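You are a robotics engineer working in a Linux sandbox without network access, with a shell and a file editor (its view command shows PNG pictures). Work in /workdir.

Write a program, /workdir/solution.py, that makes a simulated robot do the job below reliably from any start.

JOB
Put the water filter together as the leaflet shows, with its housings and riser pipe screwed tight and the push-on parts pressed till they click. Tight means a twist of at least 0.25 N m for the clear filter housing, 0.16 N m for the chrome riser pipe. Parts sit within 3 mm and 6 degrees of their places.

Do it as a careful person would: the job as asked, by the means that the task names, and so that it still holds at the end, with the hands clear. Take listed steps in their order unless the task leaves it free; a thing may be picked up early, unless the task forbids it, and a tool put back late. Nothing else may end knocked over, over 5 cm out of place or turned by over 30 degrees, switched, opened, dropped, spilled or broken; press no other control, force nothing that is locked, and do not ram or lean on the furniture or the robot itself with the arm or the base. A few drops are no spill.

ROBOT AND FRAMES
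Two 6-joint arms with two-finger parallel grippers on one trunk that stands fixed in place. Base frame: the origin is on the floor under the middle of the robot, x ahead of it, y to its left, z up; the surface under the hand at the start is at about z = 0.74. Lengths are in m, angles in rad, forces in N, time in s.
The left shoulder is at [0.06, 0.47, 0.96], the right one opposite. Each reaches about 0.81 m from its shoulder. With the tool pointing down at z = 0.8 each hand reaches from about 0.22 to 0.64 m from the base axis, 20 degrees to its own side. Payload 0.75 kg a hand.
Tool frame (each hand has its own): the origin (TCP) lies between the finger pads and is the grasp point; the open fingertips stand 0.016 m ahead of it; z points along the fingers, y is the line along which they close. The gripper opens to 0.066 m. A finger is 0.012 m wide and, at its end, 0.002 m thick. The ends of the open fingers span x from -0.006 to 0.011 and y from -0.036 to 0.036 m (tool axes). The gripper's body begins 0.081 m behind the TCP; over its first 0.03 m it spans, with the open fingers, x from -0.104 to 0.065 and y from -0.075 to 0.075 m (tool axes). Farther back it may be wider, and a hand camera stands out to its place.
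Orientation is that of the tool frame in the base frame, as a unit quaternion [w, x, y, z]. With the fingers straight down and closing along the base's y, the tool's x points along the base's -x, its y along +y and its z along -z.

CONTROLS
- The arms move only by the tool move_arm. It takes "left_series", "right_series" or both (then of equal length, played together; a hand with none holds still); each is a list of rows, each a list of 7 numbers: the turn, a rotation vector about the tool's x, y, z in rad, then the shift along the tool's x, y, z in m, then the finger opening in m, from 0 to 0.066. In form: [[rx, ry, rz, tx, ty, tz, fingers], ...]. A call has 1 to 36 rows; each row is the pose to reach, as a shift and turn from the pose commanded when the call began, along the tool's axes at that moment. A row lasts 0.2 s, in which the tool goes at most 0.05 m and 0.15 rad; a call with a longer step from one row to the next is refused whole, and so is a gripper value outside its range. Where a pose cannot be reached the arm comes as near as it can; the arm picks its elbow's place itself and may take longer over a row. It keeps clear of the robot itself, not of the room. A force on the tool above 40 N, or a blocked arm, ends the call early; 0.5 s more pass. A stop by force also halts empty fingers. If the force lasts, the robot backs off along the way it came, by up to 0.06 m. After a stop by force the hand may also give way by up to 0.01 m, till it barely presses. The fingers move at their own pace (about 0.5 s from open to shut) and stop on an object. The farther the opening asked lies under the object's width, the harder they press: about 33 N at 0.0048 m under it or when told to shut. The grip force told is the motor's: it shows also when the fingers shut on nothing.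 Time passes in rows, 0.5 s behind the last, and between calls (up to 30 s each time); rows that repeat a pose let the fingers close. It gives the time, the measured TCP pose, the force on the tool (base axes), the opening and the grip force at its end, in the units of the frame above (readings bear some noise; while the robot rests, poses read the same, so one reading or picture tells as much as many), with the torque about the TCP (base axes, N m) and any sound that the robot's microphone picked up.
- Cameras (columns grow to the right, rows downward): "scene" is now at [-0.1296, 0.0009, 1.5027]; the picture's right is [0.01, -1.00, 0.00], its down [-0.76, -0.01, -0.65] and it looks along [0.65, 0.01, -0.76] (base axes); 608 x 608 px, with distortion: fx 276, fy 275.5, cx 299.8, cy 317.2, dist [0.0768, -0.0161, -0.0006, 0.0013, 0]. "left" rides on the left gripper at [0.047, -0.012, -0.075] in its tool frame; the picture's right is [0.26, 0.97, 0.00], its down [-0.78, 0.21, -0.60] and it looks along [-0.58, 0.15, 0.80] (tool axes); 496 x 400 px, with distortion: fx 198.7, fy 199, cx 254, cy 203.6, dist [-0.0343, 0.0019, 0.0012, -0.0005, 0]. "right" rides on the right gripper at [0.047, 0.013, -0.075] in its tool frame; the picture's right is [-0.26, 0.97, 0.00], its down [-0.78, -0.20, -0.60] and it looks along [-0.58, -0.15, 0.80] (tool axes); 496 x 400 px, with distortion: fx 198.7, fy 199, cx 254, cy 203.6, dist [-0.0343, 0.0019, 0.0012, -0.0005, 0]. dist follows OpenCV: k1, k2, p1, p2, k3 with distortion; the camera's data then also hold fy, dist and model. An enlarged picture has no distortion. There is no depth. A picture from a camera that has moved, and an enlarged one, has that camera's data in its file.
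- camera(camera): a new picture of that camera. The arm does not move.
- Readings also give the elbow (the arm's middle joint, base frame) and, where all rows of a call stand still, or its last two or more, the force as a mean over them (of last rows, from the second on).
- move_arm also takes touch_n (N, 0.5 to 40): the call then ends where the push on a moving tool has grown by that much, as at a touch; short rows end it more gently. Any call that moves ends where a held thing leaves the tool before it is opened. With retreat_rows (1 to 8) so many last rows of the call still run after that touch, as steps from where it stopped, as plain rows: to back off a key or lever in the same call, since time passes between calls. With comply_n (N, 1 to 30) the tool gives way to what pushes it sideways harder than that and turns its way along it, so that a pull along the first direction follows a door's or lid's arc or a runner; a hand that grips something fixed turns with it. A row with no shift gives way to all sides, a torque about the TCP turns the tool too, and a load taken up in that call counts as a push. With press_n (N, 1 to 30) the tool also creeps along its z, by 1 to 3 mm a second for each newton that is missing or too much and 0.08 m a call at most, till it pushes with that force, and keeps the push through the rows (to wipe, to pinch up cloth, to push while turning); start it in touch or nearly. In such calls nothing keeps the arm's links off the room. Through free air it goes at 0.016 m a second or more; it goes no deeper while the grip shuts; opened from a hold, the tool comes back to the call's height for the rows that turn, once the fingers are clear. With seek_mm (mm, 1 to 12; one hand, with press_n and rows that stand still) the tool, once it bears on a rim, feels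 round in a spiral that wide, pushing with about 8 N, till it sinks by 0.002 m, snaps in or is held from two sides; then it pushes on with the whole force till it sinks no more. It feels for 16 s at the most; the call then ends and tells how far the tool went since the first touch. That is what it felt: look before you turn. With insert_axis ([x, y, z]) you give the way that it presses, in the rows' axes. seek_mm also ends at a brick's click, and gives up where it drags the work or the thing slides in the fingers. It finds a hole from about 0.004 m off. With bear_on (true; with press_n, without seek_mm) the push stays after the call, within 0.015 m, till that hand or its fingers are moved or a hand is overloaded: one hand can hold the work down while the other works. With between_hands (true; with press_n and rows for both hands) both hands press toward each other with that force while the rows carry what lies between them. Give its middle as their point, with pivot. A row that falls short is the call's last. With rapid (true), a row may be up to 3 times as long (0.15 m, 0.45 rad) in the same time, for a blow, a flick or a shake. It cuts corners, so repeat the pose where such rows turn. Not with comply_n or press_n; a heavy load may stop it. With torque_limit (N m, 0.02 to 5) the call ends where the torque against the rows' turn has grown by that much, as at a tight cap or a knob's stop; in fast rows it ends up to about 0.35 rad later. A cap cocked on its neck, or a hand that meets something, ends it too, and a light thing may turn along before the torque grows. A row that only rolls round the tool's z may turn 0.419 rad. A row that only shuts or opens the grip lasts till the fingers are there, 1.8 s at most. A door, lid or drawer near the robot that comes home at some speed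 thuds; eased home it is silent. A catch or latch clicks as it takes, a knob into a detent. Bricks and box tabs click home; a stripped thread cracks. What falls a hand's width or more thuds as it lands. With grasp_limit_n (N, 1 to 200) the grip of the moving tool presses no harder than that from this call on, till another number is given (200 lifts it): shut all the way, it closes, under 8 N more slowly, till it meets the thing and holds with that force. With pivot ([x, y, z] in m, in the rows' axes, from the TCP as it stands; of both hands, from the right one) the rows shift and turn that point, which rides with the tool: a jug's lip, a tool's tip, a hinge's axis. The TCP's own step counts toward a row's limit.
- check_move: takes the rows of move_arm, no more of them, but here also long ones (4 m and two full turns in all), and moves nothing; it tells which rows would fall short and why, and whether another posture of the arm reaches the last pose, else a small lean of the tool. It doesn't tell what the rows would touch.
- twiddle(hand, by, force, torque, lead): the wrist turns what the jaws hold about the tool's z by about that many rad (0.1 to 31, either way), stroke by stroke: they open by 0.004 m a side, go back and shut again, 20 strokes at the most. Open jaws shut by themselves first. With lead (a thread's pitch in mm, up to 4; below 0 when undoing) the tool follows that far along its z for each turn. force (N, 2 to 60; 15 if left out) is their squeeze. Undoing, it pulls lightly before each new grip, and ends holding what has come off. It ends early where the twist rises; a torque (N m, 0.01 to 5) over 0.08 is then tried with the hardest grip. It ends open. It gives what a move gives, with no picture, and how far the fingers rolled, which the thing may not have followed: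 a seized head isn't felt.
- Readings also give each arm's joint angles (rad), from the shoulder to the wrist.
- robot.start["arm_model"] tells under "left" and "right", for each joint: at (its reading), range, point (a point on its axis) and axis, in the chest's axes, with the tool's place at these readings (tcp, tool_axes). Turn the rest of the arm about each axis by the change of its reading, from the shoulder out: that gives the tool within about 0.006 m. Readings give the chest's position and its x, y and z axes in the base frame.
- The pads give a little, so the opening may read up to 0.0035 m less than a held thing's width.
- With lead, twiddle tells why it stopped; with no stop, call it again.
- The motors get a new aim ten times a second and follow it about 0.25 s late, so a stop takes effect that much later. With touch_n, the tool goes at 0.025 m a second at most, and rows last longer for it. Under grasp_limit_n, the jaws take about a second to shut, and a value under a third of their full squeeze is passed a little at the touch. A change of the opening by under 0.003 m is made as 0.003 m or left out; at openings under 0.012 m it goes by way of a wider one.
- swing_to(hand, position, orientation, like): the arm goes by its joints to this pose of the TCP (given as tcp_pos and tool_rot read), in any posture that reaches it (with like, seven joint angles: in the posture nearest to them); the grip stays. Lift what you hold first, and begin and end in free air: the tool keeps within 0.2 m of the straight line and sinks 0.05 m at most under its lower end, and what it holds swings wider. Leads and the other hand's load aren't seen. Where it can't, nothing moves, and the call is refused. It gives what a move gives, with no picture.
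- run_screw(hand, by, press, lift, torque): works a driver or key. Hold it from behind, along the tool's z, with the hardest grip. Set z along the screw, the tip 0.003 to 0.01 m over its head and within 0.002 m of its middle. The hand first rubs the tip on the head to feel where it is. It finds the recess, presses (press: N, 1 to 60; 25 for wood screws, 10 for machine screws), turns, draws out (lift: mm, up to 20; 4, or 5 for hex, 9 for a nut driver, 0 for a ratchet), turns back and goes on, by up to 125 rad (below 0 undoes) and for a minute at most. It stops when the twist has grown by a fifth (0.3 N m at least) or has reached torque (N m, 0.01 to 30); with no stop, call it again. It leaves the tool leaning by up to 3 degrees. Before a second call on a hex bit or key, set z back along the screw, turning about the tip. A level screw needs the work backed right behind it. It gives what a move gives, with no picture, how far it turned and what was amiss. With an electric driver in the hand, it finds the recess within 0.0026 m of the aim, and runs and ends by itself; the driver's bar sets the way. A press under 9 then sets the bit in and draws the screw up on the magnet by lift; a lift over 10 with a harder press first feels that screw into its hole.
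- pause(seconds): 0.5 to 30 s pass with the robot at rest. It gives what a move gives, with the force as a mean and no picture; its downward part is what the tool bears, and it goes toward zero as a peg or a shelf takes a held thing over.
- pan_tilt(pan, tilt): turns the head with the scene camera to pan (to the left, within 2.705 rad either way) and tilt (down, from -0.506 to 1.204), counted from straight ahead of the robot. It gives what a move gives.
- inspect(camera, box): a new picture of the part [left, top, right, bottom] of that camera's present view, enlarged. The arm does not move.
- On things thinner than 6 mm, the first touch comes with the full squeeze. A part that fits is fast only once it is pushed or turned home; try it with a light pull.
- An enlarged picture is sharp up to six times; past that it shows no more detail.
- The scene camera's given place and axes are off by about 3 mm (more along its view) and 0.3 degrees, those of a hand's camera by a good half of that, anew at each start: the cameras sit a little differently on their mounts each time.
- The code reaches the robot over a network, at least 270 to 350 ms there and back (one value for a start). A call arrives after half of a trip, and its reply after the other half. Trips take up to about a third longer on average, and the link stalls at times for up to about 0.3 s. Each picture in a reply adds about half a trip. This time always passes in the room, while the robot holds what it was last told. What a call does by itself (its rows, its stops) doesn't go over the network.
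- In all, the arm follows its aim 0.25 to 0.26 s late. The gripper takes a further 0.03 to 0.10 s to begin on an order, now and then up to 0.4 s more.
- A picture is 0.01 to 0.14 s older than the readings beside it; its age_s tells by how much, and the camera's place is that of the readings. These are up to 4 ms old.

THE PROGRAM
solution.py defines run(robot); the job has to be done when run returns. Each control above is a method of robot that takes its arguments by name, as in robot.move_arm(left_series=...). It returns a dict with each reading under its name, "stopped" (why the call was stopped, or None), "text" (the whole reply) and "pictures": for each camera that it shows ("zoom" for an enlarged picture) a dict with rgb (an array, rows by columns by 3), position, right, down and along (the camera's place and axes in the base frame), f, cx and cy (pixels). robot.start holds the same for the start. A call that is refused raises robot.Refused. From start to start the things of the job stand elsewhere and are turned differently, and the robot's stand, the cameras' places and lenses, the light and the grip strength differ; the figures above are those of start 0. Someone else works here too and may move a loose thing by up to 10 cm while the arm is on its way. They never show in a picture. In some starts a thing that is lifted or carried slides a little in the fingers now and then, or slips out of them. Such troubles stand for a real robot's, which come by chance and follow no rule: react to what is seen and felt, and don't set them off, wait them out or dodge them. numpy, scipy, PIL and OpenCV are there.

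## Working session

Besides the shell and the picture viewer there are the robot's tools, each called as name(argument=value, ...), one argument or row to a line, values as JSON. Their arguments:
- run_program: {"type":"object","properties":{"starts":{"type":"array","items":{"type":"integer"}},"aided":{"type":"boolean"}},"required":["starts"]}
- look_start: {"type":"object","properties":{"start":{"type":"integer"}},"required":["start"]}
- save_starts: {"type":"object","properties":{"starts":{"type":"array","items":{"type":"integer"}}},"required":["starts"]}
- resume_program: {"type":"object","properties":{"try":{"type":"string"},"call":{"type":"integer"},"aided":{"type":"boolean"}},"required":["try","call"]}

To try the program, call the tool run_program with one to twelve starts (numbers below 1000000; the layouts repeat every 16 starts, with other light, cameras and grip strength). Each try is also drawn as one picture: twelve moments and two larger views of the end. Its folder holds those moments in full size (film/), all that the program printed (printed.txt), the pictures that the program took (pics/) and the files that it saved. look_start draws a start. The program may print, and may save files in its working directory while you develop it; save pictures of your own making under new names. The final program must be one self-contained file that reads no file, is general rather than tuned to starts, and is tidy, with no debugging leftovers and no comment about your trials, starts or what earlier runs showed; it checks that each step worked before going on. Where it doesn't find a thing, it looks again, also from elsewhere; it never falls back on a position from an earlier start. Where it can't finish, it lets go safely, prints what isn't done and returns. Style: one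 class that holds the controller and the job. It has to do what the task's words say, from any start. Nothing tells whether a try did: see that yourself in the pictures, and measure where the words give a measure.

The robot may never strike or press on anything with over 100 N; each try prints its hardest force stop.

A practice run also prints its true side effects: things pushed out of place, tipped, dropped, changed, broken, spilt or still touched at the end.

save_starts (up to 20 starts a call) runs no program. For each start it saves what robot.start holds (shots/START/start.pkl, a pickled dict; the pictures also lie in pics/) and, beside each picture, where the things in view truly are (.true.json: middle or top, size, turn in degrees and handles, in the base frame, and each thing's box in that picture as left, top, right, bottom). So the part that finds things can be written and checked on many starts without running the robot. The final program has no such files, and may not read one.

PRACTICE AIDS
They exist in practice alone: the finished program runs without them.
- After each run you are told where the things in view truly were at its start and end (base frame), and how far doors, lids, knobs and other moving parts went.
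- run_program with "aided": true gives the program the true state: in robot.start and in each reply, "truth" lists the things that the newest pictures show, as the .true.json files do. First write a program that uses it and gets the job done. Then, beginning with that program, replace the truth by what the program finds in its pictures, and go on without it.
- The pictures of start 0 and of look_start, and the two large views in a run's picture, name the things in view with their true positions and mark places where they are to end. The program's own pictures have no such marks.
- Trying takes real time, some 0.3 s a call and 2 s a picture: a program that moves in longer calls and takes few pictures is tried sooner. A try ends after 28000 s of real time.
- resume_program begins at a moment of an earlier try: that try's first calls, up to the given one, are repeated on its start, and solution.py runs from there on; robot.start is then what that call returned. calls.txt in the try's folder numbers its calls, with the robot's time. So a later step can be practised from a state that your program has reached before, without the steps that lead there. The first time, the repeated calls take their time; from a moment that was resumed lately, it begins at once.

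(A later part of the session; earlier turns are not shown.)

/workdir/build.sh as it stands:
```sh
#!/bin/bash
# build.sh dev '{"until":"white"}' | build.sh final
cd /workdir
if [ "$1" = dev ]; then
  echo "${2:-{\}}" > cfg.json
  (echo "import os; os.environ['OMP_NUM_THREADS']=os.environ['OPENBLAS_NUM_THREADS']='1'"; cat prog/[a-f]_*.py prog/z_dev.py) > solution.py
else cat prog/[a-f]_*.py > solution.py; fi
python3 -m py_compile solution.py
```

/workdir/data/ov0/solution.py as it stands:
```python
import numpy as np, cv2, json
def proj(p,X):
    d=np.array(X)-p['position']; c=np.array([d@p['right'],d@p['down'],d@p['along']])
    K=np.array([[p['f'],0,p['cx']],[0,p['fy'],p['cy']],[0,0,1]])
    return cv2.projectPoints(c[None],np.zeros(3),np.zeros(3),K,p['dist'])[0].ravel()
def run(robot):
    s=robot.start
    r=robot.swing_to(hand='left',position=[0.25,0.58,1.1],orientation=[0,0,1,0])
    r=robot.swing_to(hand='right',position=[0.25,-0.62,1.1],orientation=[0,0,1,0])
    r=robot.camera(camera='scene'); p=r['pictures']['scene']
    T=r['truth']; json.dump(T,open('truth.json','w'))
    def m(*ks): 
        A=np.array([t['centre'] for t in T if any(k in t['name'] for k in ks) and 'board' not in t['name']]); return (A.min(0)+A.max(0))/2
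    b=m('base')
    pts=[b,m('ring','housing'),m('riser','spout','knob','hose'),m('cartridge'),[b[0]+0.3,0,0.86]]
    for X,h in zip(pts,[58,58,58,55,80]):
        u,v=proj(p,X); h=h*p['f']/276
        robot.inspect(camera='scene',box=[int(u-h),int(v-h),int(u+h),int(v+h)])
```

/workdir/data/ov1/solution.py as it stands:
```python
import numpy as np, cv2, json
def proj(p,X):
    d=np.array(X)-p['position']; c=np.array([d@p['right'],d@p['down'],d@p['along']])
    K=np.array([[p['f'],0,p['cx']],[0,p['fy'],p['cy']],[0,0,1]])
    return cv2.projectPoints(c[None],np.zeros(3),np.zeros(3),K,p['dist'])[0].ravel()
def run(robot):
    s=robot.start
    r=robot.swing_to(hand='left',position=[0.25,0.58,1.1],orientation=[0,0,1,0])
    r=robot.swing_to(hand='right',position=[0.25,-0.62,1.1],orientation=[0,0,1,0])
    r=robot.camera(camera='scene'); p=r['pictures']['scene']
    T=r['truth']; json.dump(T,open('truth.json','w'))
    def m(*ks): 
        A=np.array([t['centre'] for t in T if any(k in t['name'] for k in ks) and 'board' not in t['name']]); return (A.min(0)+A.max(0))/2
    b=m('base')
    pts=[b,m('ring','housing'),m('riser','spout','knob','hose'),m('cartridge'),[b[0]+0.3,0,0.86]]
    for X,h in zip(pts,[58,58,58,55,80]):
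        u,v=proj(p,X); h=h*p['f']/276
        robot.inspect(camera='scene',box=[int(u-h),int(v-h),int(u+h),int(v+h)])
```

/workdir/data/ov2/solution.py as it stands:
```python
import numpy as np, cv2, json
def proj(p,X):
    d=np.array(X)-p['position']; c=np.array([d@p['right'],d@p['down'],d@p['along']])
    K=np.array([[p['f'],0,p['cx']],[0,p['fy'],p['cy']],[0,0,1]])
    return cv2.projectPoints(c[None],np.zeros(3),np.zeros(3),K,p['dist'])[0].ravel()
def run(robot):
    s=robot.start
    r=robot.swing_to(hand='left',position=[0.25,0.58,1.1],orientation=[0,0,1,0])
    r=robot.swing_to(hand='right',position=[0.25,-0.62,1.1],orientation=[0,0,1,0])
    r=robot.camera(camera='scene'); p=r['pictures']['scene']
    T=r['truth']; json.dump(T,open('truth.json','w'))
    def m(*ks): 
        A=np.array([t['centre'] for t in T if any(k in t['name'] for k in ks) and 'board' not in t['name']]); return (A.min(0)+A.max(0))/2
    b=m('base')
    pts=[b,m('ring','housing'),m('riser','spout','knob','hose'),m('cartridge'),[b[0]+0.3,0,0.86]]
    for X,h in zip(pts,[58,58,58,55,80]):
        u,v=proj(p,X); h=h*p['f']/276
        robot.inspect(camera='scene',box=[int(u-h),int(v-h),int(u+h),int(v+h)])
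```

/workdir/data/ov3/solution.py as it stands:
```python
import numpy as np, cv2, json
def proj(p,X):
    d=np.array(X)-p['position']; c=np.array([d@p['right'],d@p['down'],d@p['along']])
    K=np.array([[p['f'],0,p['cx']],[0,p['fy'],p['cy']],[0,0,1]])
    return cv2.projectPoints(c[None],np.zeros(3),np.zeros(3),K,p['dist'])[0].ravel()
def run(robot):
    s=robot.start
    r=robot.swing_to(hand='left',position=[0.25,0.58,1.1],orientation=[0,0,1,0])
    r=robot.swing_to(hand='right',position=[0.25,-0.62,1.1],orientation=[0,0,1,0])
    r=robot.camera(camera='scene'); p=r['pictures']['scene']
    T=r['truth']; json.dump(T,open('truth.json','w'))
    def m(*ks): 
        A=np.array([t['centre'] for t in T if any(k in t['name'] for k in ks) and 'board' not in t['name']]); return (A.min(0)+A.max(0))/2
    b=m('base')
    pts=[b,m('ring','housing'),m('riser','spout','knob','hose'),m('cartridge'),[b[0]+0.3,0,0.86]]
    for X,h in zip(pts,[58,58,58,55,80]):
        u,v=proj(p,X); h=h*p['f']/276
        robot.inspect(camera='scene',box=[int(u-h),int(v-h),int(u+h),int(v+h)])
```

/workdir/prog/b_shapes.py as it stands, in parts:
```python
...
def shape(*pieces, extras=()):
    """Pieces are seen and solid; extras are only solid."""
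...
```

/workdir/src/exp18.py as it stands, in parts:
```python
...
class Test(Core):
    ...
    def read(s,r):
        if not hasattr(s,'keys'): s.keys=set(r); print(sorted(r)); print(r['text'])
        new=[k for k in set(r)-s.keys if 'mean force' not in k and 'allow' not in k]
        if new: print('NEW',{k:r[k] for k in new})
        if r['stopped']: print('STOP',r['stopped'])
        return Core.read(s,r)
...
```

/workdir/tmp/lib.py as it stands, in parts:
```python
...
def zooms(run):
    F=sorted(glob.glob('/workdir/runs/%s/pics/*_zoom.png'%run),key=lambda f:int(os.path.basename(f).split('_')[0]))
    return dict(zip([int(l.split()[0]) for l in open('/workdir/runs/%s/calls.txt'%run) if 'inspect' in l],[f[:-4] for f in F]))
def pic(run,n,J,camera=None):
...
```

```bash
cd /workdir && ./build.sh final && awk 'length>130' solution.py; python - <<'E'
import ast,re
src=open('/workdir/solution.py').read(); t=ast.parse(src)
names=[n.name for n in ast.walk(t) if isinstance(n,ast.FunctionDef)]+[x.id for n in t.body if isinstance(n,ast.Assign) for a in n.targets for x in ast.walk(a) if isinstance(x,ast.Name)]
print([n for n in names if len(re.findall(r'\b'+n+r'\b',src))<2], 'open(' in src, 'truth' in src)
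E
diff bak/solution_056.py solution.py; cp solution.py bak/solution_058.py; cp -r prog bak/prog_058
```

```text
['__init__'] False False
830c830
< LEANS = (0, 0.2, 0.4, 0.6, 0.8, 1.0, 1.2, 1.4)
---
> LEANS = np.arange(0, 3.1, 0.2)
853c853
<     leans = {"ring": LEANS[1:6], "knob": np.arange(0, 3.1, 0.2)}.get(kind, LEANS)
---
>     leans = LEANS[1:6] if kind == "ring" else LEANS[:8] if HOLDS[kind] is CARTRIDGE_HOLDS else LEANS
860c860
<         cost += 0.4 * lean + 12 * (reach - reaches[0]) + 1.2e4 * (reach - reaches[0]) ** 2
---
>         cost += 0.4 * lean + 2 * (lean > 1.5 and kind != "knob") + 12 * (reach - reaches[0]) + 1.2e4 * (reach - reaches[0]) ** 2
1390c1390,1393
<         """Ways to put a part down on free, level places within easy reach of these hands: (pose, how unsteady)."""
---
>         """Ways to put a part down on free, level places within easy reach of these hands: (pose, how risky).
> 
>         It may roll or topple, and close to the deck no hand gets at it any more.
>         """
1398,1399c1401,1403
<         cost += abs(far - 0.4) + 5 * over(far - 0.68) + 2 * over(self.front + 0.06 - places[:, 0])
<         for _ in range(6):
---
>         brink = over(max(self.front + 0.06, DECK[0] + 0.16) - places[:, 0])
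>         cost += abs(far - 0.4) + 5 * over(far - 0.68) + 2 * brink
>         for _ in range(9):
1402c1406
<             spot = places[cost.argmin()]
---
>             spot, risk = places[cost.argmin()], 30 * brink[cost.argmin()]
1408c1412,1415
<                         yield T, round(1 - turn[2, 2]) * (4 if part.kind == "knob" else 1)
---
>                         yield T, risk + round(1 - turn[2, 2]) * (4 if part.kind == "knob" else 1)
> 
>     def plan(self, step, part, detour, margin=14):
>         """The best way to take a part to its seat, with the gripper's body a margin (mm) off other things.
1410,1411c1417,1418
<     def plan(self, step, part, detour):
<         """The best way to take a part to its seat; a detour may first put it down once or twice, to grip it anew."""
---
>         A detour may first put the part down once or twice, to grip it anew.
>         """
1412a1420
>         maps[14] = maps[margin]
1421,1422c1429,1430
<             rests = [(rest, unsteady, self.grasp_costs(kind, rest, maps, hands=hands))
<                      for rest, unsteady in self.rests(part, maps, hands)]
---
>             rests = [(rest, risk, self.grasp_costs(kind, rest, maps, hands=hands))
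>                      for rest, risk in self.rests(part, maps, hands)]
1426,1427c1434,1435
<                 for rest, unsteady, there in rests:
<                     first, remaining = best_pair(kind, picks, there), best_pair(kind, there, goals)["cost"] + 1 + unsteady
---
>                 for rest, risk, there in rests:
>                     first, remaining = best_pair(kind, picks, there), best_pair(kind, there, goals)["cost"] + 1 + risk
1444,1445c1452,1454
<         if min(plan.cost for plan in plans) > 6:
<             plans = [self.plan(step, part, True) for step in steps[:1] for part in self.loose(step.kind)] + plans
---
>         for bearable, margin in ((6, 14), (100, 6), (100, 2)):
>             if min(plan.cost for plan in plans) > bearable:
>                 plans = [self.plan(steps[0], part, True, margin) for part in self.loose(steps[0].kind)] + plans
1855c1864
<         for rest, unsteady in self.rests(load.part, maps, [hand]):
---
>         for rest, risk in self.rests(load.part, maps, [hand]):
1857c1866
<             cost = self.effort(hand, spun @ load.grasp, load.width, maps) + unsteady
---
>             cost = self.effort(hand, spun @ load.grasp, load.width, maps) + risk
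```

run_program(
  starts=[93,94,95,96,97,98,99,100,102,106],
  aided=false,
)

```text
start 93: the program ran to its end; ended at 1692 s after 966 calls; force stops 0; side effects: none; picture: runs/058_start93/film.png
truly, at the start (base frame, m): white filter base middle [0.437, 0.008, 0.764], turned 147.0 degrees; red seal ring middle [0.365, 0.362, 0.757], turned 95.0 degrees; white sediment cartridge middle [0.741, -0.303, 0.78], turned -41.0 degrees; red seal ring middle [0.371, 0.284, 0.757], turned 95.0 degrees; black carbon cartridge middle [0.522, -0.293, 0.788], turned 120.0 degrees; red seal ring middle [0.377, 0.206, 0.757], turned 95.0 degrees; green mineral cartridge middle [0.561, -0.211, 0.788], turned -80.0 degrees; clear filter housing middle [0.471, 0.369, 0.774], turned -46.0 degrees; clear filter housing middle [0.5, 0.294, 0.793], turned 95.0 degrees; clear filter housing middle [0.507, 0.217, 0.793], turned 95.0 degrees; chrome riser pipe middle [0.553, -0.387, 0.759], turned -41.0 degrees; chrome swivel spout middle [0.417, -0.347, 0.757], turned 138.0 degrees; blue tap knob middle [0.391, -0.215, 0.756], turned -137.0 degrees; orange hose connector middle [0.332, -0.145, 0.749], turned 103.0 degrees; green housing board middle [0.441, 0.289, 0.747], turned -85.0 degrees; beige cartridge board middle [0.437, -0.279, 0.751], turned -90.0 degrees
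truly, at the end (base frame, m): white filter base middle [0.436, 0.008, 0.764], turned 147.0 degrees; red seal ring middle [0.372, 0.051, 0.772], turned -74.0 degrees; white sediment cartridge middle [0.502, -0.035, 0.81], turned -45.0 degrees; red seal ring middle [0.436, 0.009, 0.772], turned 14.0 degrees; black carbon cartridge middle [0.437, 0.008, 0.81], turned 71.0 degrees; red seal ring middle [0.501, -0.035, 0.772], turned 5.0 degrees; green mineral cartridge middle [0.371, 0.05, 0.81], turned -68.0 degrees; clear filter housing middle [0.371, 0.051, 0.819], turned 55.0 degrees; clear filter housing middle [0.436, 0.008, 0.819], turned -5.0 degrees; clear filter housing middle [0.502, -0.035, 0.819], turned -36.0 degrees; chrome riser pipe middle [0.321, 0.084, 0.814], turned -136.0 degrees; chrome swivel spout middle [0.335, 0.104, 0.865], turned 147.0 degrees; blue tap knob middle [0.321, 0.084, 0.882], turned 160.0 degrees; orange hose connector middle [0.55, -0.067, 0.794], turned -44.0 degrees
The water filter is assembled.

start 94: the program ran to its end; ended at 1934 s after 1106 calls; force stops 0; side effects: none; picture: runs/058_start94/film.png
truly, at the start (base frame, m): white filter base middle [0.441, -0.03, 0.764], turned 170.0 degrees; red seal ring middle [0.331, 0.45, 0.757], turned 79.0 degrees; white sediment cartridge middle [0.562, -0.151, 0.78], turned -37.0 degrees; red seal ring middle [0.317, 0.373, 0.757], turned 79.0 degrees; black carbon cartridge middle [0.585, -0.208, 0.78], turned 54.0 degrees; red seal ring middle [0.303, 0.297, 0.757], turned 79.0 degrees; green mineral cartridge middle [0.513, -0.274, 0.788], turned 108.0 degrees; clear filter housing middle [0.418, 0.416, 0.774], turned -123.0 degrees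; clear filter housing middle [0.445, 0.35, 0.793], turned 79.0 degrees; clear filter housing middle [0.431, 0.273, 0.793], turned 79.0 degrees; chrome riser pipe middle [0.43, -0.269, 0.759], turned -32.0 degrees; chrome swivel spout middle [0.435, -0.352, 0.757], turned 174.0 degrees; blue tap knob middle [0.423, -0.399, 0.756], turned -81.0 degrees; orange hose connector middle [0.318, -0.291, 0.757], turned 44.0 degrees; beige cartridge board middle [0.388, -0.309, 0.751], turned -90.0 degrees; green housing board middle [0.386, 0.361, 0.747], turned -101.0 degrees
truly, at the end (base frame, m): white filter base middle [0.442, -0.006, 0.764], turned 161.0 degrees; red seal ring middle [0.515, -0.032, 0.772], turned 80.0 degrees; white sediment cartridge middle [0.515, -0.032, 0.81], turned 3.0 degrees; red seal ring middle [0.44, -0.006, 0.772], turned -38.0 degrees; black carbon cartridge middle [0.442, -0.006, 0.81], turned 65.0 degrees; red seal ring middle [0.369, 0.019, 0.772], turned -150.0 degrees; green mineral cartridge middle [0.368, 0.02, 0.81], turned 134.0 degrees; clear filter housing middle [0.368, 0.019, 0.819], turned -115.0 degrees; clear filter housing middle [0.442, -0.006, 0.819], turned -109.0 degrees; clear filter housing middle [0.515, -0.032, 0.819], turned -32.0 degrees; chrome riser pipe middle [0.311, 0.039, 0.814], turned 152.0 degrees; chrome swivel spout middle [0.319, 0.062, 0.865], turned 161.0 degrees; blue tap knob middle [0.311, 0.039, 0.882], turned -110.0 degrees; green housing board middle [0.386, 0.361, 0.747], turned -101.0 degrees
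The water filter is assembled.

start 95: the program ran to its end; ended at 1909 s after 1073 calls; force stops 0; side effects: none; picture: runs/058_start95/film.png
truly, at the start (base frame, m): white filter base middle [0.454, 0.082, 0.764], turned 76.0 degrees; red seal ring middle [0.375, 0.463, 0.757], turned 90.0 degrees; white sediment cartridge middle [0.622, -0.123, 0.78], turned -87.0 degrees; red seal ring middle [0.375, 0.385, 0.757], turned 90.0 degrees; black carbon cartridge middle [0.536, -0.289, 0.788], turned 83.0 degrees; red seal ring middle [0.375, 0.307, 0.757], turned 90.0 degrees; green mineral cartridge middle [0.723, -0.222, 0.78], turned -40.0 degrees; clear filter housing middle [0.505, 0.463, 0.793], turned 90.0 degrees; clear filter housing middle [0.466, 0.389, 0.774], turned 57.0 degrees; clear filter housing middle [0.505, 0.307, 0.793], turned 90.0 degrees; chrome riser pipe middle [0.474, -0.169, 0.759], turned -131.0 degrees; chrome swivel spout middle [0.323, -0.32, 0.758], turned 86.0 degrees; blue tap knob middle [0.38, -0.259, 0.756], turned 56.0 degrees; orange hose connector middle [0.437, -0.287, 0.757], turned 143.0 degrees; beige cartridge board middle [0.43, -0.23, 0.751], turned -94.0 degrees; green housing board middle [0.445, 0.385, 0.747], turned -90.0 degrees
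truly, at the end (base frame, m): white filter base middle [0.452, 0.083, 0.764], turned 77.0 degrees; red seal ring middle [0.47, 0.159, 0.772], turned 148.0 degrees; white sediment cartridge middle [0.434, 0.008, 0.81], turned -11.0 degrees; red seal ring middle [0.452, 0.083, 0.772], turned -18.0 degrees; black carbon cartridge middle [0.453, 0.083, 0.81], turned 83.0 degrees; red seal ring middle [0.434, 0.008, 0.772], turned 44.0 degrees; green mineral cartridge middle [0.47, 0.159, 0.81], turned 34.0 degrees; clear filter housing middle [0.452, 0.083, 0.819], turned -5.0 degrees; clear filter housing middle [0.47, 0.159, 0.819], turned 54.0 degrees; clear filter housing middle [0.434, 0.007, 0.819], turned -5.0 degrees; chrome riser pipe middle [0.484, 0.217, 0.814], turned -150.0 degrees; chrome swivel spout middle [0.508, 0.212, 0.865], turned 77.0 degrees; blue tap knob middle [0.484, 0.217, 0.882], turned 35.0 degrees; orange hose connector middle [0.42, -0.049, 0.794], turned -30.0 degrees
The water filter is assembled.

start 96: the program ran to its end; ended at 1284 s after 767 calls; force stops 0; side effects: none; picture: runs/058_start96/film.png
truly, at the start (base frame, m): white filter base middle [0.436, 0.074, 0.764], turned -168.0 degrees; red seal ring middle [0.362, 0.417, 0.757], turned 101.0 degrees; white sediment cartridge middle [0.511, -0.276, 0.788], turned 48.0 degrees; red seal ring middle [0.377, 0.34, 0.757], turned 101.0 degrees; black carbon cartridge middle [0.573, -0.324, 0.788], turned 89.0 degrees; red seal ring middle [0.391, 0.264, 0.757], turned 101.0 degrees; green mineral cartridge middle [0.632, -0.122, 0.78], turned 44.0 degrees; clear filter housing middle [0.457, 0.421, 0.774], turned -16.0 degrees; clear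 filter housing middle [0.505, 0.364, 0.793], turned 101.0 degrees; clear filter housing middle [0.481, 0.295, 0.774], turned 90.0 degrees; chrome riser pipe middle [0.441, -0.253, 0.759], turned -98.0 degrees; chrome swivel spout middle [0.387, -0.354, 0.757], turned -108.0 degrees; blue tap knob middle [0.47, -0.336, 0.756], turned 129.0 degrees; orange hose connector middle [0.49, -0.22, 0.757], turned 30.0 degrees; beige cartridge board middle [0.445, -0.275, 0.751], turned -90.0 degrees; green housing board middle [0.446, 0.353, 0.747], turned -79.0 degrees
truly, at the end (base frame, m): white filter base middle [0.436, 0.074, 0.764], turned -167.0 degrees; red seal ring middle [0.36, 0.058, 0.772], turned -82.0 degrees; white sediment cartridge middle [0.512, 0.092, 0.81], turned 166.0 degrees; red seal ring middle [0.436, 0.075, 0.772], turned -39.0 degrees; black carbon cartridge middle [0.436, 0.074, 0.81], turned 57.0 degrees; red seal ring middle [0.512, 0.091, 0.772], turned 26.0 degrees; green mineral cartridge middle [0.36, 0.057, 0.81], turned 27.0 degrees; clear filter housing middle [0.436, 0.074, 0.819], turned 55.0 degrees; clear filter housing middle [0.512, 0.091, 0.819], turned 34.0 degrees; clear filter housing middle [0.36, 0.057, 0.819], turned -140.0 degrees; chrome riser pipe middle [0.441, -0.253, 0.759], turned -98.0 degrees; chrome swivel spout middle [0.387, -0.354, 0.757], turned -108.0 degrees; blue tap knob middle [0.47, -0.336, 0.756], turned 129.0 degrees; orange hose connector middle [0.49, -0.22, 0.757], turned 30.0 degrees
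Trying again: no grasp takes the connector to its seat.
Trying again: no grasp takes the connector to its seat.
Trying again: no grasp takes the connector to its seat.
Trying again: no grasp takes the connector to its seat.
Trying again: no grasp takes the connector to its seat.
Trying again: no grasp takes the connector to its seat.
Trying again: no grasp takes the connector to its seat.
Trying again: no grasp takes the connector to its seat.
Trying again: no grasp takes the connector to its seat.
Trying again: no grasp takes the connector to its seat.
Trying again: no grasp takes the connector to its seat.
Trying again: no grasp takes the connector to its seat.
Trying again: no grasp takes the connector to its seat.
Trying again: no grasp takes the connector to its seat.
Trying again: no grasp takes the connector to its seat.
Trying again: no grasp takes the connector to its seat.
Not fitted: connector, riser, spout, knob.

start 97: the program ran to its end; ended at 1940 s after 1101 calls; force stops 0; side effects: none; picture: runs/058_start97/film.png
truly, at the start (base frame, m): white filter base middle [0.467, -0.016, 0.764], turned -135.0 degrees; red seal ring middle [0.321, 0.396, 0.757], turned 83.0 degrees; white sediment cartridge middle [0.503, -0.252, 0.788], turned 8.0 degrees; red seal ring middle [0.312, 0.318, 0.757], turned 83.0 degrees; black carbon cartridge middle [0.521, -0.413, 0.788], turned 126.0 degrees; red seal ring middle [0.303, 0.241, 0.757], turned 83.0 degrees; green mineral cartridge middle [0.568, -0.279, 0.78], turned 73.0 degrees; clear filter housing middle [0.45, 0.381, 0.793], turned 83.0 degrees; clear filter housing middle [0.441, 0.303, 0.793], turned 83.0 degrees; clear filter housing middle [0.432, 0.226, 0.793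], turned 83.0 degrees; chrome riser pipe middle [0.281, -0.374, 0.759], turned 74.0 degrees; chrome swivel spout middle [0.316, -0.474, 0.749], turned 27.0 degrees; blue tap knob middle [0.442, -0.231, 0.756], turned -51.0 degrees; orange hose connector middle [0.426, -0.477, 0.749], turned 134.0 degrees; beige cartridge board middle [0.399, -0.324, 0.751], turned -91.0 degrees; green housing board middle [0.382, 0.31, 0.747], turned -97.0 degrees
truly, at the end (base frame, m): white filter base middle [0.461, -0.01, 0.764], turned -132.0 degrees; red seal ring middle [0.46, -0.01, 0.772], turned -22.0 degrees; white sediment cartridge middle [0.513, 0.047, 0.81], turned 115.0 degrees; red seal ring middle [0.514, 0.047, 0.772], turned -12.0 degrees; black carbon cartridge middle [0.462, -0.01, 0.81], turned 104.0 degrees; red seal ring middle [0.409, -0.069, 0.772], turned 38.0 degrees; green mineral cartridge middle [0.409, -0.068, 0.81], turned -13.0 degrees; clear filter housing middle [0.409, -0.068, 0.819], turned 91.0 degrees; clear filter housing middle [0.461, -0.01, 0.819], turned 132.0 degrees; clear filter housing middle [0.514, 0.047, 0.819], turned -11.0 degrees; chrome riser pipe middle [0.368, -0.112, 0.814], turned -46.0 degrees; chrome swivel spout middle [0.351, -0.096, 0.865], turned -133.0 degrees; blue tap knob middle [0.368, -0.112, 0.882], turned -137.0 degrees; orange hose connector middle [0.553, 0.09, 0.794], turned -121.0 degrees
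Trying again: stopped in row 5 (left hand): the held thing left the tool; the commanded pose is now the measured one.
The water filter is assembled.

start 98: the program ran to its end; ended at 2278 s after 1326 calls; force stops 0; side effects: none; picture: runs/058_start98/film.png
truly, at the start (base frame, m): white filter base middle [0.521, -0.017, 0.764], turned -5.0 degrees; red seal ring middle [0.426, 0.35, 0.757], turned 85.0 degrees; white sediment cartridge middle [0.563, -0.3, 0.788], turned -119.0 degrees; red seal ring middle [0.419, 0.273, 0.757], turned 85.0 degrees; black carbon cartridge middle [0.611, -0.398, 0.788], turned 16.0 degrees; red seal ring middle [0.412, 0.195, 0.757], turned 85.0 degrees; green mineral cartridge middle [0.672, -0.162, 0.78], turned 89.0 degrees; clear filter housing middle [0.555, 0.338, 0.793], turned 85.0 degrees; clear filter housing middle [0.548, 0.261, 0.793], turned 85.0 degrees; clear filter housing middle [0.501, 0.203, 0.774], turned 35.0 degrees; chrome riser pipe middle [0.516, -0.36, 0.759], turned -17.0 degrees; chrome swivel spout middle [0.334, -0.276, 0.754], turned 158.0 degrees; blue tap knob middle [0.434, -0.231, 0.756], turned 99.0 degrees; orange hose connector middle [0.374, -0.242, 0.757], turned -100.0 degrees; green housing board middle [0.488, 0.266, 0.747], turned -95.0 degrees; beige cartridge board middle [0.495, -0.325, 0.751], turned -90.0 degrees
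truly, at the end (base frame, m): white filter base middle [0.49, -0.062, 0.764], turned -42.0 degrees; red seal ring middle [0.549, -0.115, 0.772], turned 97.0 degrees; white sediment cartridge middle [0.432, -0.011, 0.81], turned -146.0 degrees; red seal ring middle [0.432, -0.012, 0.772], turned 70.0 degrees; black carbon cartridge middle [0.491, -0.062, 0.81], turned 20.0 degrees; red seal ring middle [0.49, -0.063, 0.772], turned 35.0 degrees; green mineral cartridge middle [0.549, -0.114, 0.81], turned 64.0 degrees; clear filter housing middle [0.49, -0.062, 0.819], turned 98.0 degrees; clear filter housing middle [0.432, -0.01, 0.819], turned 36.0 degrees; clear filter housing middle [0.549, -0.115, 0.819], turned 19.0 degrees; chrome riser pipe middle [0.593, -0.155, 0.814], turned -116.0 degrees; chrome swivel spout middle [0.577, -0.173, 0.865], turned -42.0 degrees; blue tap knob middle [0.593, -0.155, 0.882], turned 39.0 degrees; orange hose connector middle [0.389, 0.028, 0.794], turned 0.0 degrees
The water filter is assembled.

start 99: the program ran to its end; ended at 2322 s after 1302 calls; force stops 0; side effects: none; picture: runs/058_start99/film.png
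truly, at the start (base frame, m): white filter base middle [0.57, -0.076, 0.764], turned 25.0 degrees; red seal ring middle [0.496, 0.364, 0.757], turned 78.0 degrees; white sediment cartridge middle [0.674, -0.414, 0.788], turned -72.0 degrees; red seal ring middle [0.479, 0.287, 0.757], turned 78.0 degrees; black carbon cartridge middle [0.811, -0.38, 0.78], turned -66.0 degrees; red seal ring middle [0.463, 0.211, 0.757], turned 78.0 degrees; green mineral cartridge middle [0.665, -0.345, 0.788], turned 172.0 degrees; clear filter housing middle [0.608, 0.352, 0.776], turned -76.0 degrees; clear filter housing middle [0.606, 0.26, 0.793], turned 78.0 degrees; clear filter housing middle [0.565, 0.195, 0.774], turned 15.0 degrees; chrome riser pipe middle [0.51, -0.252, 0.759], turned 135.0 degrees; chrome swivel spout middle [0.431, -0.435, 0.758], turned -137.0 degrees; blue tap knob middle [0.48, -0.32, 0.756], turned 158.0 degrees; orange hose connector middle [0.605, -0.361, 0.757], turned 47.0 degrees; beige cartridge board middle [0.555, -0.332, 0.751], turned -90.0 degrees; green housing board middle [0.548, 0.272, 0.747], turned -102.0 degrees
truly, at the end (base frame, m): white filter base middle [0.513, -0.008, 0.764], turned 57.0 degrees; white sediment cartridge middle [0.47, -0.074, 0.81], turned -14.0 degrees; red seal ring middle [0.513, -0.009, 0.772], turned -7.0 degrees; black carbon cartridge middle [0.512, -0.008, 0.81], turned -84.0 degrees; red seal ring middle [0.469, -0.074, 0.772], turned 25.0 degrees; green mineral cartridge middle [0.555, 0.057, 0.81], turned -85.0 degrees; clear filter housing middle [0.47, -0.074, 0.819], turned 88.0 degrees; clear filter housing middle [0.555, 0.057, 0.819], turned 100.0 degrees; clear filter housing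 middle [0.513, -0.008, 0.819], turned 152.0 degrees; chrome riser pipe middle [0.588, 0.108, 0.814], turned 125.0 degrees; chrome swivel spout middle [0.608, 0.095, 0.865], turned 58.0 degrees; blue tap knob middle [0.588, 0.108, 0.882], turned 34.0 degrees; orange hose connector middle [0.439, -0.122, 0.794], turned -164.0 degrees
The water filter is assembled.

start 100: the program ran to its end; ended at 1906 s after 1062 calls; force stops 0; side effects: none; picture: runs/058_start100/film.png
truly, at the start (base frame, m): white filter base middle [0.535, -0.057, 0.764], turned -168.0 degrees; red seal ring middle [0.398, 0.327, 0.757], turned 90.0 degrees; white sediment cartridge middle [0.566, -0.345, 0.788], turned -151.0 degrees; red seal ring middle [0.398, 0.249, 0.757], turned 90.0 degrees; black carbon cartridge middle [0.608, -0.468, 0.788], turned -157.0 degrees; red seal ring middle [0.399, 0.171, 0.757], turned 90.0 degrees; green mineral cartridge middle [0.681, -0.245, 0.78], turned 32.0 degrees; clear filter housing middle [0.528, 0.328, 0.793], turned 90.0 degrees; clear filter housing middle [0.528, 0.25, 0.793], turned 90.0 degrees; clear filter housing middle [0.529, 0.172, 0.793], turned 90.0 degrees; chrome riser pipe middle [0.517, -0.285, 0.761], turned 74.0 degrees; chrome swivel spout middle [0.489, -0.456, 0.757], turned 164.0 degrees; blue tap knob middle [0.372, -0.392, 0.756], turned 168.0 degrees; orange hose connector middle [0.446, -0.384, 0.757], turned -71.0 degrees; green housing board middle [0.468, 0.249, 0.747], turned -90.0 degrees; beige cartridge board middle [0.49, -0.372, 0.751], turned -92.0 degrees
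truly, at the end (base frame, m): white filter base middle [0.513, -0.011, 0.764], turned -148.0 degrees; red seal ring middle [0.578, 0.031, 0.772], turned 27.0 degrees; white sediment cartridge middle [0.578, 0.03, 0.81], turned -44.0 degrees; red seal ring middle [0.512, -0.011, 0.772], turned -3.0 degrees; black carbon cartridge middle [0.513, -0.011, 0.81], turned -171.0 degrees; red seal ring middle [0.446, -0.052, 0.772], turned 24.0 degrees; green mineral cartridge middle [0.447, -0.053, 0.81], turned 4.0 degrees; clear filter housing middle [0.513, -0.011, 0.819], turned 177.0 degrees; clear filter housing middle [0.447, -0.052, 0.819], turned 28.0 degrees; clear filter housing middle [0.579, 0.031, 0.819], turned -19.0 degrees; chrome riser pipe middle [0.396, -0.084, 0.814], turned -81.0 degrees; chrome swivel spout middle [0.383, -0.064, 0.865], turned -148.0 degrees; blue tap knob middle [0.396, -0.084, 0.882], turned 154.0 degrees
The water filter is assembled.

start 102: the program ran to its end; ended at 1723 s after 922 calls; force stops 0; side effects: none; picture: runs/058_start102/film.png
truly, at the start (base frame, m): white filter base middle [0.372, 0.029, 0.764], turned -112.0 degrees; red seal ring middle [0.299, 0.423, 0.757], turned 88.0 degrees; white sediment cartridge middle [0.485, -0.203, 0.788], turned 96.0 degrees; red seal ring middle [0.297, 0.345, 0.757], turned 88.0 degrees; black carbon cartridge middle [0.583, -0.177, 0.78], turned 4.0 degrees; red seal ring middle [0.294, 0.267, 0.757], turned 88.0 degrees; green mineral cartridge middle [0.508, -0.128, 0.78], turned -63.0 degrees; clear filter housing middle [0.429, 0.419, 0.793], turned 88.0 degrees; clear filter housing middle [0.427, 0.341, 0.793], turned 88.0 degrees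; clear filter housing middle [0.424, 0.263, 0.793], turned 88.0 degrees; chrome riser pipe middle [0.328, -0.297, 0.759], turned 53.0 degrees; chrome swivel spout middle [0.383, -0.248, 0.757], turned -38.0 degrees; blue tap knob middle [0.375, -0.395, 0.756], turned 9.0 degrees; orange hose connector middle [0.399, -0.307, 0.757], turned 154.0 degrees; beige cartridge board middle [0.359, -0.293, 0.751], turned -89.0 degrees; green housing board middle [0.367, 0.343, 0.747], turned -92.0 degrees
truly, at the end (base frame, m): white filter base middle [0.371, 0.029, 0.764], turned -112.0 degrees; red seal ring middle [0.372, 0.028, 0.772], turned -132.0 degrees; white sediment cartridge middle [0.401, 0.101, 0.81], turned 139.0 degrees; red seal ring middle [0.401, 0.101, 0.772], turned -25.0 degrees; black carbon cartridge middle [0.372, 0.029, 0.81], turned 28.0 degrees; red seal ring middle [0.342, -0.044, 0.772], turned 3.0 degrees; green mineral cartridge middle [0.343, -0.043, 0.81], turned 55.0 degrees; clear filter housing middle [0.342, -0.044, 0.819], turned -29.0 degrees; clear filter housing middle [0.371, 0.029, 0.819], turned -36.0 degrees; clear filter housing middle [0.401, 0.101, 0.819], turned -44.0 degrees; chrome riser pipe middle [0.32, -0.099, 0.814], turned -61.0 degrees; chrome swivel spout middle [0.297, -0.09, 0.865], turned -113.0 degrees; blue tap knob middle [0.32, -0.099, 0.882], turned -69.0 degrees; orange hose connector middle [0.422, 0.155, 0.794], turned 34.0 degrees
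Trying again: the housing isn't where it was.
The water filter is assembled.

start 106: the program ran to its end; ended at 1181 s after 657 calls; force stops 0; side effects: filter housing1 is still touched; picture: runs/058_start106/film.png
truly, at the start (base frame, m): white filter base middle [0.462, 0.039, 0.764], turned 23.0 degrees; red seal ring middle [0.361, 0.455, 0.757], turned 91.0 degrees; white sediment cartridge middle [0.646, -0.173, 0.78], turned 114.0 degrees; red seal ring middle [0.362, 0.377, 0.757], turned 91.0 degrees; black carbon cartridge middle [0.534, -0.128, 0.78], turned -10.0 degrees; red seal ring middle [0.364, 0.299, 0.757], turned 91.0 degrees; green mineral cartridge middle [0.54, -0.208, 0.788], turned 108.0 degrees; clear filter housing middle [0.451, 0.451, 0.774], turned -179.0 degrees; clear filter housing middle [0.462, 0.379, 0.774], turned 163.0 degrees; clear filter housing middle [0.494, 0.301, 0.793], turned 91.0 degrees; chrome riser pipe middle [0.316, -0.314, 0.759], turned -11.0 degrees; chrome swivel spout middle [0.318, -0.409, 0.757], turned -39.0 degrees; blue tap knob middle [0.392, -0.339, 0.756], turned -38.0 degrees; orange hose connector middle [0.319, -0.196, 0.76], turned -174.0 degrees; green housing board middle [0.432, 0.378, 0.747], turned -89.0 degrees; beige cartridge board middle [0.422, -0.311, 0.751], turned -89.0 degrees
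truly, at the end (base frame, m): white filter base middle [0.452, 0.065, 0.764], turned 33.0 degrees; red seal ring middle [0.387, 0.022, 0.772], turned 121.0 degrees; white sediment cartridge middle [0.387, 0.023, 0.81], turned 82.0 degrees; red seal ring middle [0.453, 0.064, 0.772], turned 131.0 degrees; black carbon cartridge middle [0.452, 0.065, 0.81], turned 22.0 degrees; red seal ring middle [0.517, 0.106, 0.772], turned 122.0 degrees; green mineral cartridge middle [0.517, 0.107, 0.81], turned 97.0 degrees; clear filter housing middle [0.506, 0.321, 0.824], turned 177.0 degrees; clear filter housing middle [0.387, 0.022, 0.819], turned -151.0 degrees; clear filter housing middle [0.517, 0.107, 0.819], turned 3.0 degrees; chrome riser pipe middle [0.316, -0.314, 0.759], turned -11.0 degrees; chrome swivel spout middle [0.318, -0.409, 0.757], turned -39.0 degrees; blue tap knob middle [0.392, -0.339, 0.756], turned -38.0 degrees; orange hose connector middle [0.319, -0.196, 0.76], turned -174.0 degrees; green housing board middle [0.432, 0.378, 0.747], turned -89.0 degrees; beige cartridge board middle [0.422, -0.311, 0.751], turned -89.0 degrees
Trying again: the housing can't be made out in the fingers.
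Trying again: the housing can't be made out in the fingers.
Trying again: the housing can't be made out in the fingers.
Trying again: the housing can't be made out in the fingers.
Trying again: the housing can't be made out in the fingers.
Trying again: the housing can't be made out in the fingers.
Trying again: the housing can't be made out in the fingers.
Trying again: the housing can't be made out in the fingers.
Trying again: the housing can't be made out in the fingers.
Trying again: the housing can't be made out in the fingers.
Trying again: the housing can't be made out in the fingers.
Trying again: the housing can't be made out in the fingers.
Trying again: the housing can't be made out in the fingers.
Trying again: the housing can't be made out in the fingers.
Trying again: the housing can't be made out in the fingers.
Trying again: the housing can't be made out in the fingers.
Could not get the hands clear: the housing can't be made out in the fingers.
Not fitted: housing, connector, riser, spout, knob.
```

```bash
cd /workdir; cat > tmp/pv.py <<'E'
import sys,glob,os,cv2,numpy as np
# pv.py run from to : pictures by call number
run=sys.argv[1]; F=sorted(glob.glob('/workdir/runs/%s/pics/*_zoom.png'%run),key=lambda f:int(os.path.basename(f).split('_')[0]))
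Z=dict(zip([int(l.split()[0]) for l in open('/workdir/runs/%s/calls.txt'%run) if 'inspect' in l],F))
want=[n for n in Z if any(int(a.split('-')[0])<=n<=int(a.split('-')[-1]) for a in sys.argv[2:])]
ims=[]
for n in want:
    im=cv2.imread(Z[n]); s=380/max(im.shape[:2]); im=cv2.resize(im,None,fx=s,fy=s,interpolation=cv2.INTER_AREA); c=np.zeros((380,380,3),np.uint8); c[:im.shape[0],:im.shape[1]]=im; cv2.putText(c,str(n),(4,18),0,.6,(0,0,255),2); ims.append(c)
ims+=[np.zeros_like(ims[0])]*(-len(ims)%4)
cv2.imwrite('/workdir/tmp/m.png',np.vstack([np.hstack(ims[i:i+4]) for i in range(0,len(ims),4)]))
E
cat > tmp/cs.sh <<'E'
awk '{if (NR%100==1) printf "\n%4d ", NR; printf "%s", ($4=="inspect"?"i":($4=="swing_to"?"S":"."))}' /workdir/runs/$1/calls.txt; echo
E
chmod +x tmp/cs.sh; tmp/cs.sh 058_start106; tmp/cs.sh 058_start96
```

```text
   1 SS..iiiiiiiii.i.i.i.i.i.i..i.i.i.i.i.i.iiiiiiiii.i.ii.iiii.ii.ii.iii.i.ii.............i.ii..........
 101 .iii..iii.......iii.ii...........iii.S..iii.....iii.ii...........iii.iii.........iii..ii............
 201 iii..iiiS.......iii.ii.............iii.iii.........iii.ii............iii.iii.S..........iii.ii......
 301 ...iii...iii.iii........iii.iii...................i...............S......i.....................i....
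 401 ................iS.................iii..........................i.....iii.ii...........ii.ii..ii....
 501 ...ii.ii..................i....................i......ii.........................ii.ii...........iii
 601 .ii.ii..ii..ii..ii..ii.ii..ii.ii..ii..ii.ii.ii.ii..ii..ii

   1 SS..iiiiiiiii.i.i.i.i.i.i..i.i.i.i.i.i.iiiiiiiii.ii.i.ii.ii.i.i.ii.i.i.ii.........iii..iii.......iii
 101 .ii..........ii...ii.......ii.ii............ii..ii.....ii..ii.........iii...iii.......iii.ii........
 201 ..iii.iii...........iii.ii.............iii.iii.......iii.ii..........iii..iii.iii.........iii..ii...
 301 ..............i....................i......ii..........................ii..ii.........iii.iii.iii.iii
 401 .......iii.iii.................i....................i.......ii.......................ii.ii..........
 501 .iii.iii.iii.........iii..ii....................i....................i....................i.........
 601 ..ii.........................ii.iiiiiiiiiiiiiiiiiiiiiiiiiiiiiiiiiiiiiiiiiiiiiiiiiiiiiiiiiiiiiiiiiiii
 701 iiiiiiiiiiiiiiiiiiiiiiiiiiiiiiiiiiiiiiiiiiiiiiiiiiiiiiiiiiiiiiiiiii
```

```bash
cd /workdir && python tmp/pv.py 058_start106 582-610; sed -n 578,612p runs/058_start106/calls.txt | tr '\n' ';'
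```

```text
578 968.8 s move_arm;579 970.1 s move_arm;580 971.3 s move_arm;581 973.1 s move_arm;582 973.4 s inspect;583 973.9 s inspect;584 980.3 s move_arm;585 980.6 s inspect;586 981.0 s inspect;587 982.9 s move_arm;588 984.1 s move_arm;589 985.6 s move_arm;590 986.8 s move_arm;591 988.0 s move_arm;592 989.2 s move_arm;593 991.0 s move_arm;594 992.8 s move_arm;595 997.3 s move_arm;596 1004.6 s move_arm;597 1005.8 s move_arm;598 1006.1 s inspect;599 1006.6 s inspect;600 1007.0 s inspect;601 1017.1 s move_arm;602 1017.4 s inspect;603 1017.9 s inspect;604 1023.1 s move_arm;605 1023.4 s inspect;606 1023.8 s inspect;607 1031.4 s move_arm;608 1037.2 s move_arm;609 1037.5 s inspect;610 1038.0 s inspect;611 1045.3 s move_arm;612 1050.7 s move_arm;
```

View /workdir/tmp/m.png

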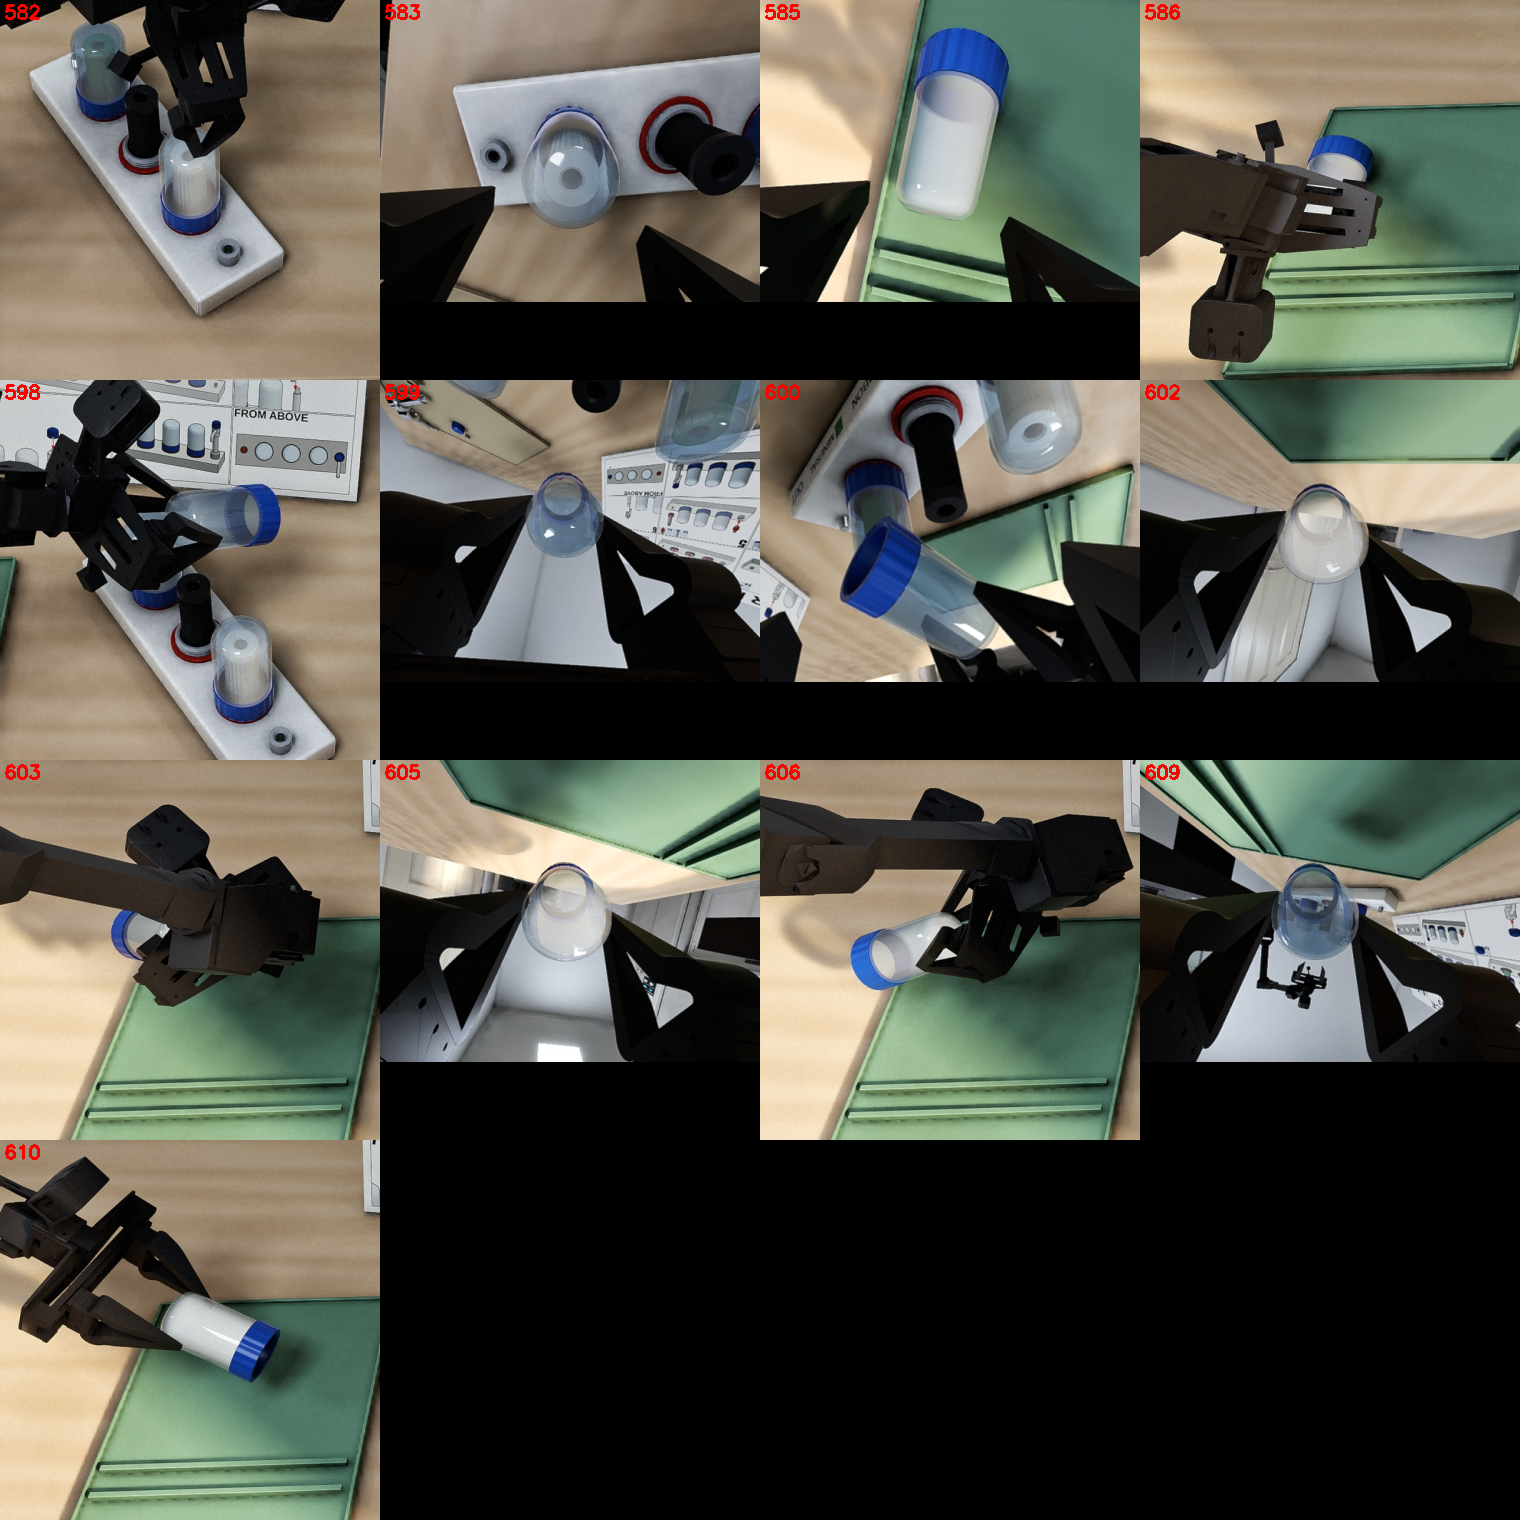

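```bash
cd /workdir && python tmp/pv.py 058_start96 49-70 633-636; grep -n "ADVANCE conn\|PLAN conn\|drag" runs/053_start64/log.txt runs/047_start32/log.txt | cut -c1-170
```

```text
runs/053_start64/log.txt:207: 696 1249.2  === ADVANCE connector cpu 77 ([0.433, 0.086, 0.764], -163.0)
runs/053_start64/log.txt:208: 696 1249.2  PLAN connector -0.136 right 13.6 lean1.0u az0.3 z26 spin -0.26 rest 1.3s
runs/053_start64/log.txt:217: 716 1288.2  === ADVANCE connector cpu 79 ([0.433, 0.086, 0.764], -163.0)
runs/053_start64/log.txt:218: 716 1288.2  PLAN connector -0.136 left 3.2 lean0.8u az0.3 z28 spin 0.79  0.1s
runs/047_start32/log.txt:190: 663 1206.8  === ADVANCE connector cpu 72 ([0.434, 0.085, 0.764], -164.0)
runs/047_start32/log.txt:191: 663 1206.8  PLAN connector -0.136 right 13.1 lean1.2u az0.3 z24 spin -0.26 rest 1.0s
runs/047_start32/log.txt:197: 680 1241.8  === ADVANCE connector cpu 74 ([0.434, 0.085, 0.764], -164.0)
runs/047_start32/log.txt:198: 680 1241.8  PLAN connector -0.136 left 2.7 lean0.8u az0.3 z28 spin 0.79  0.1s
```

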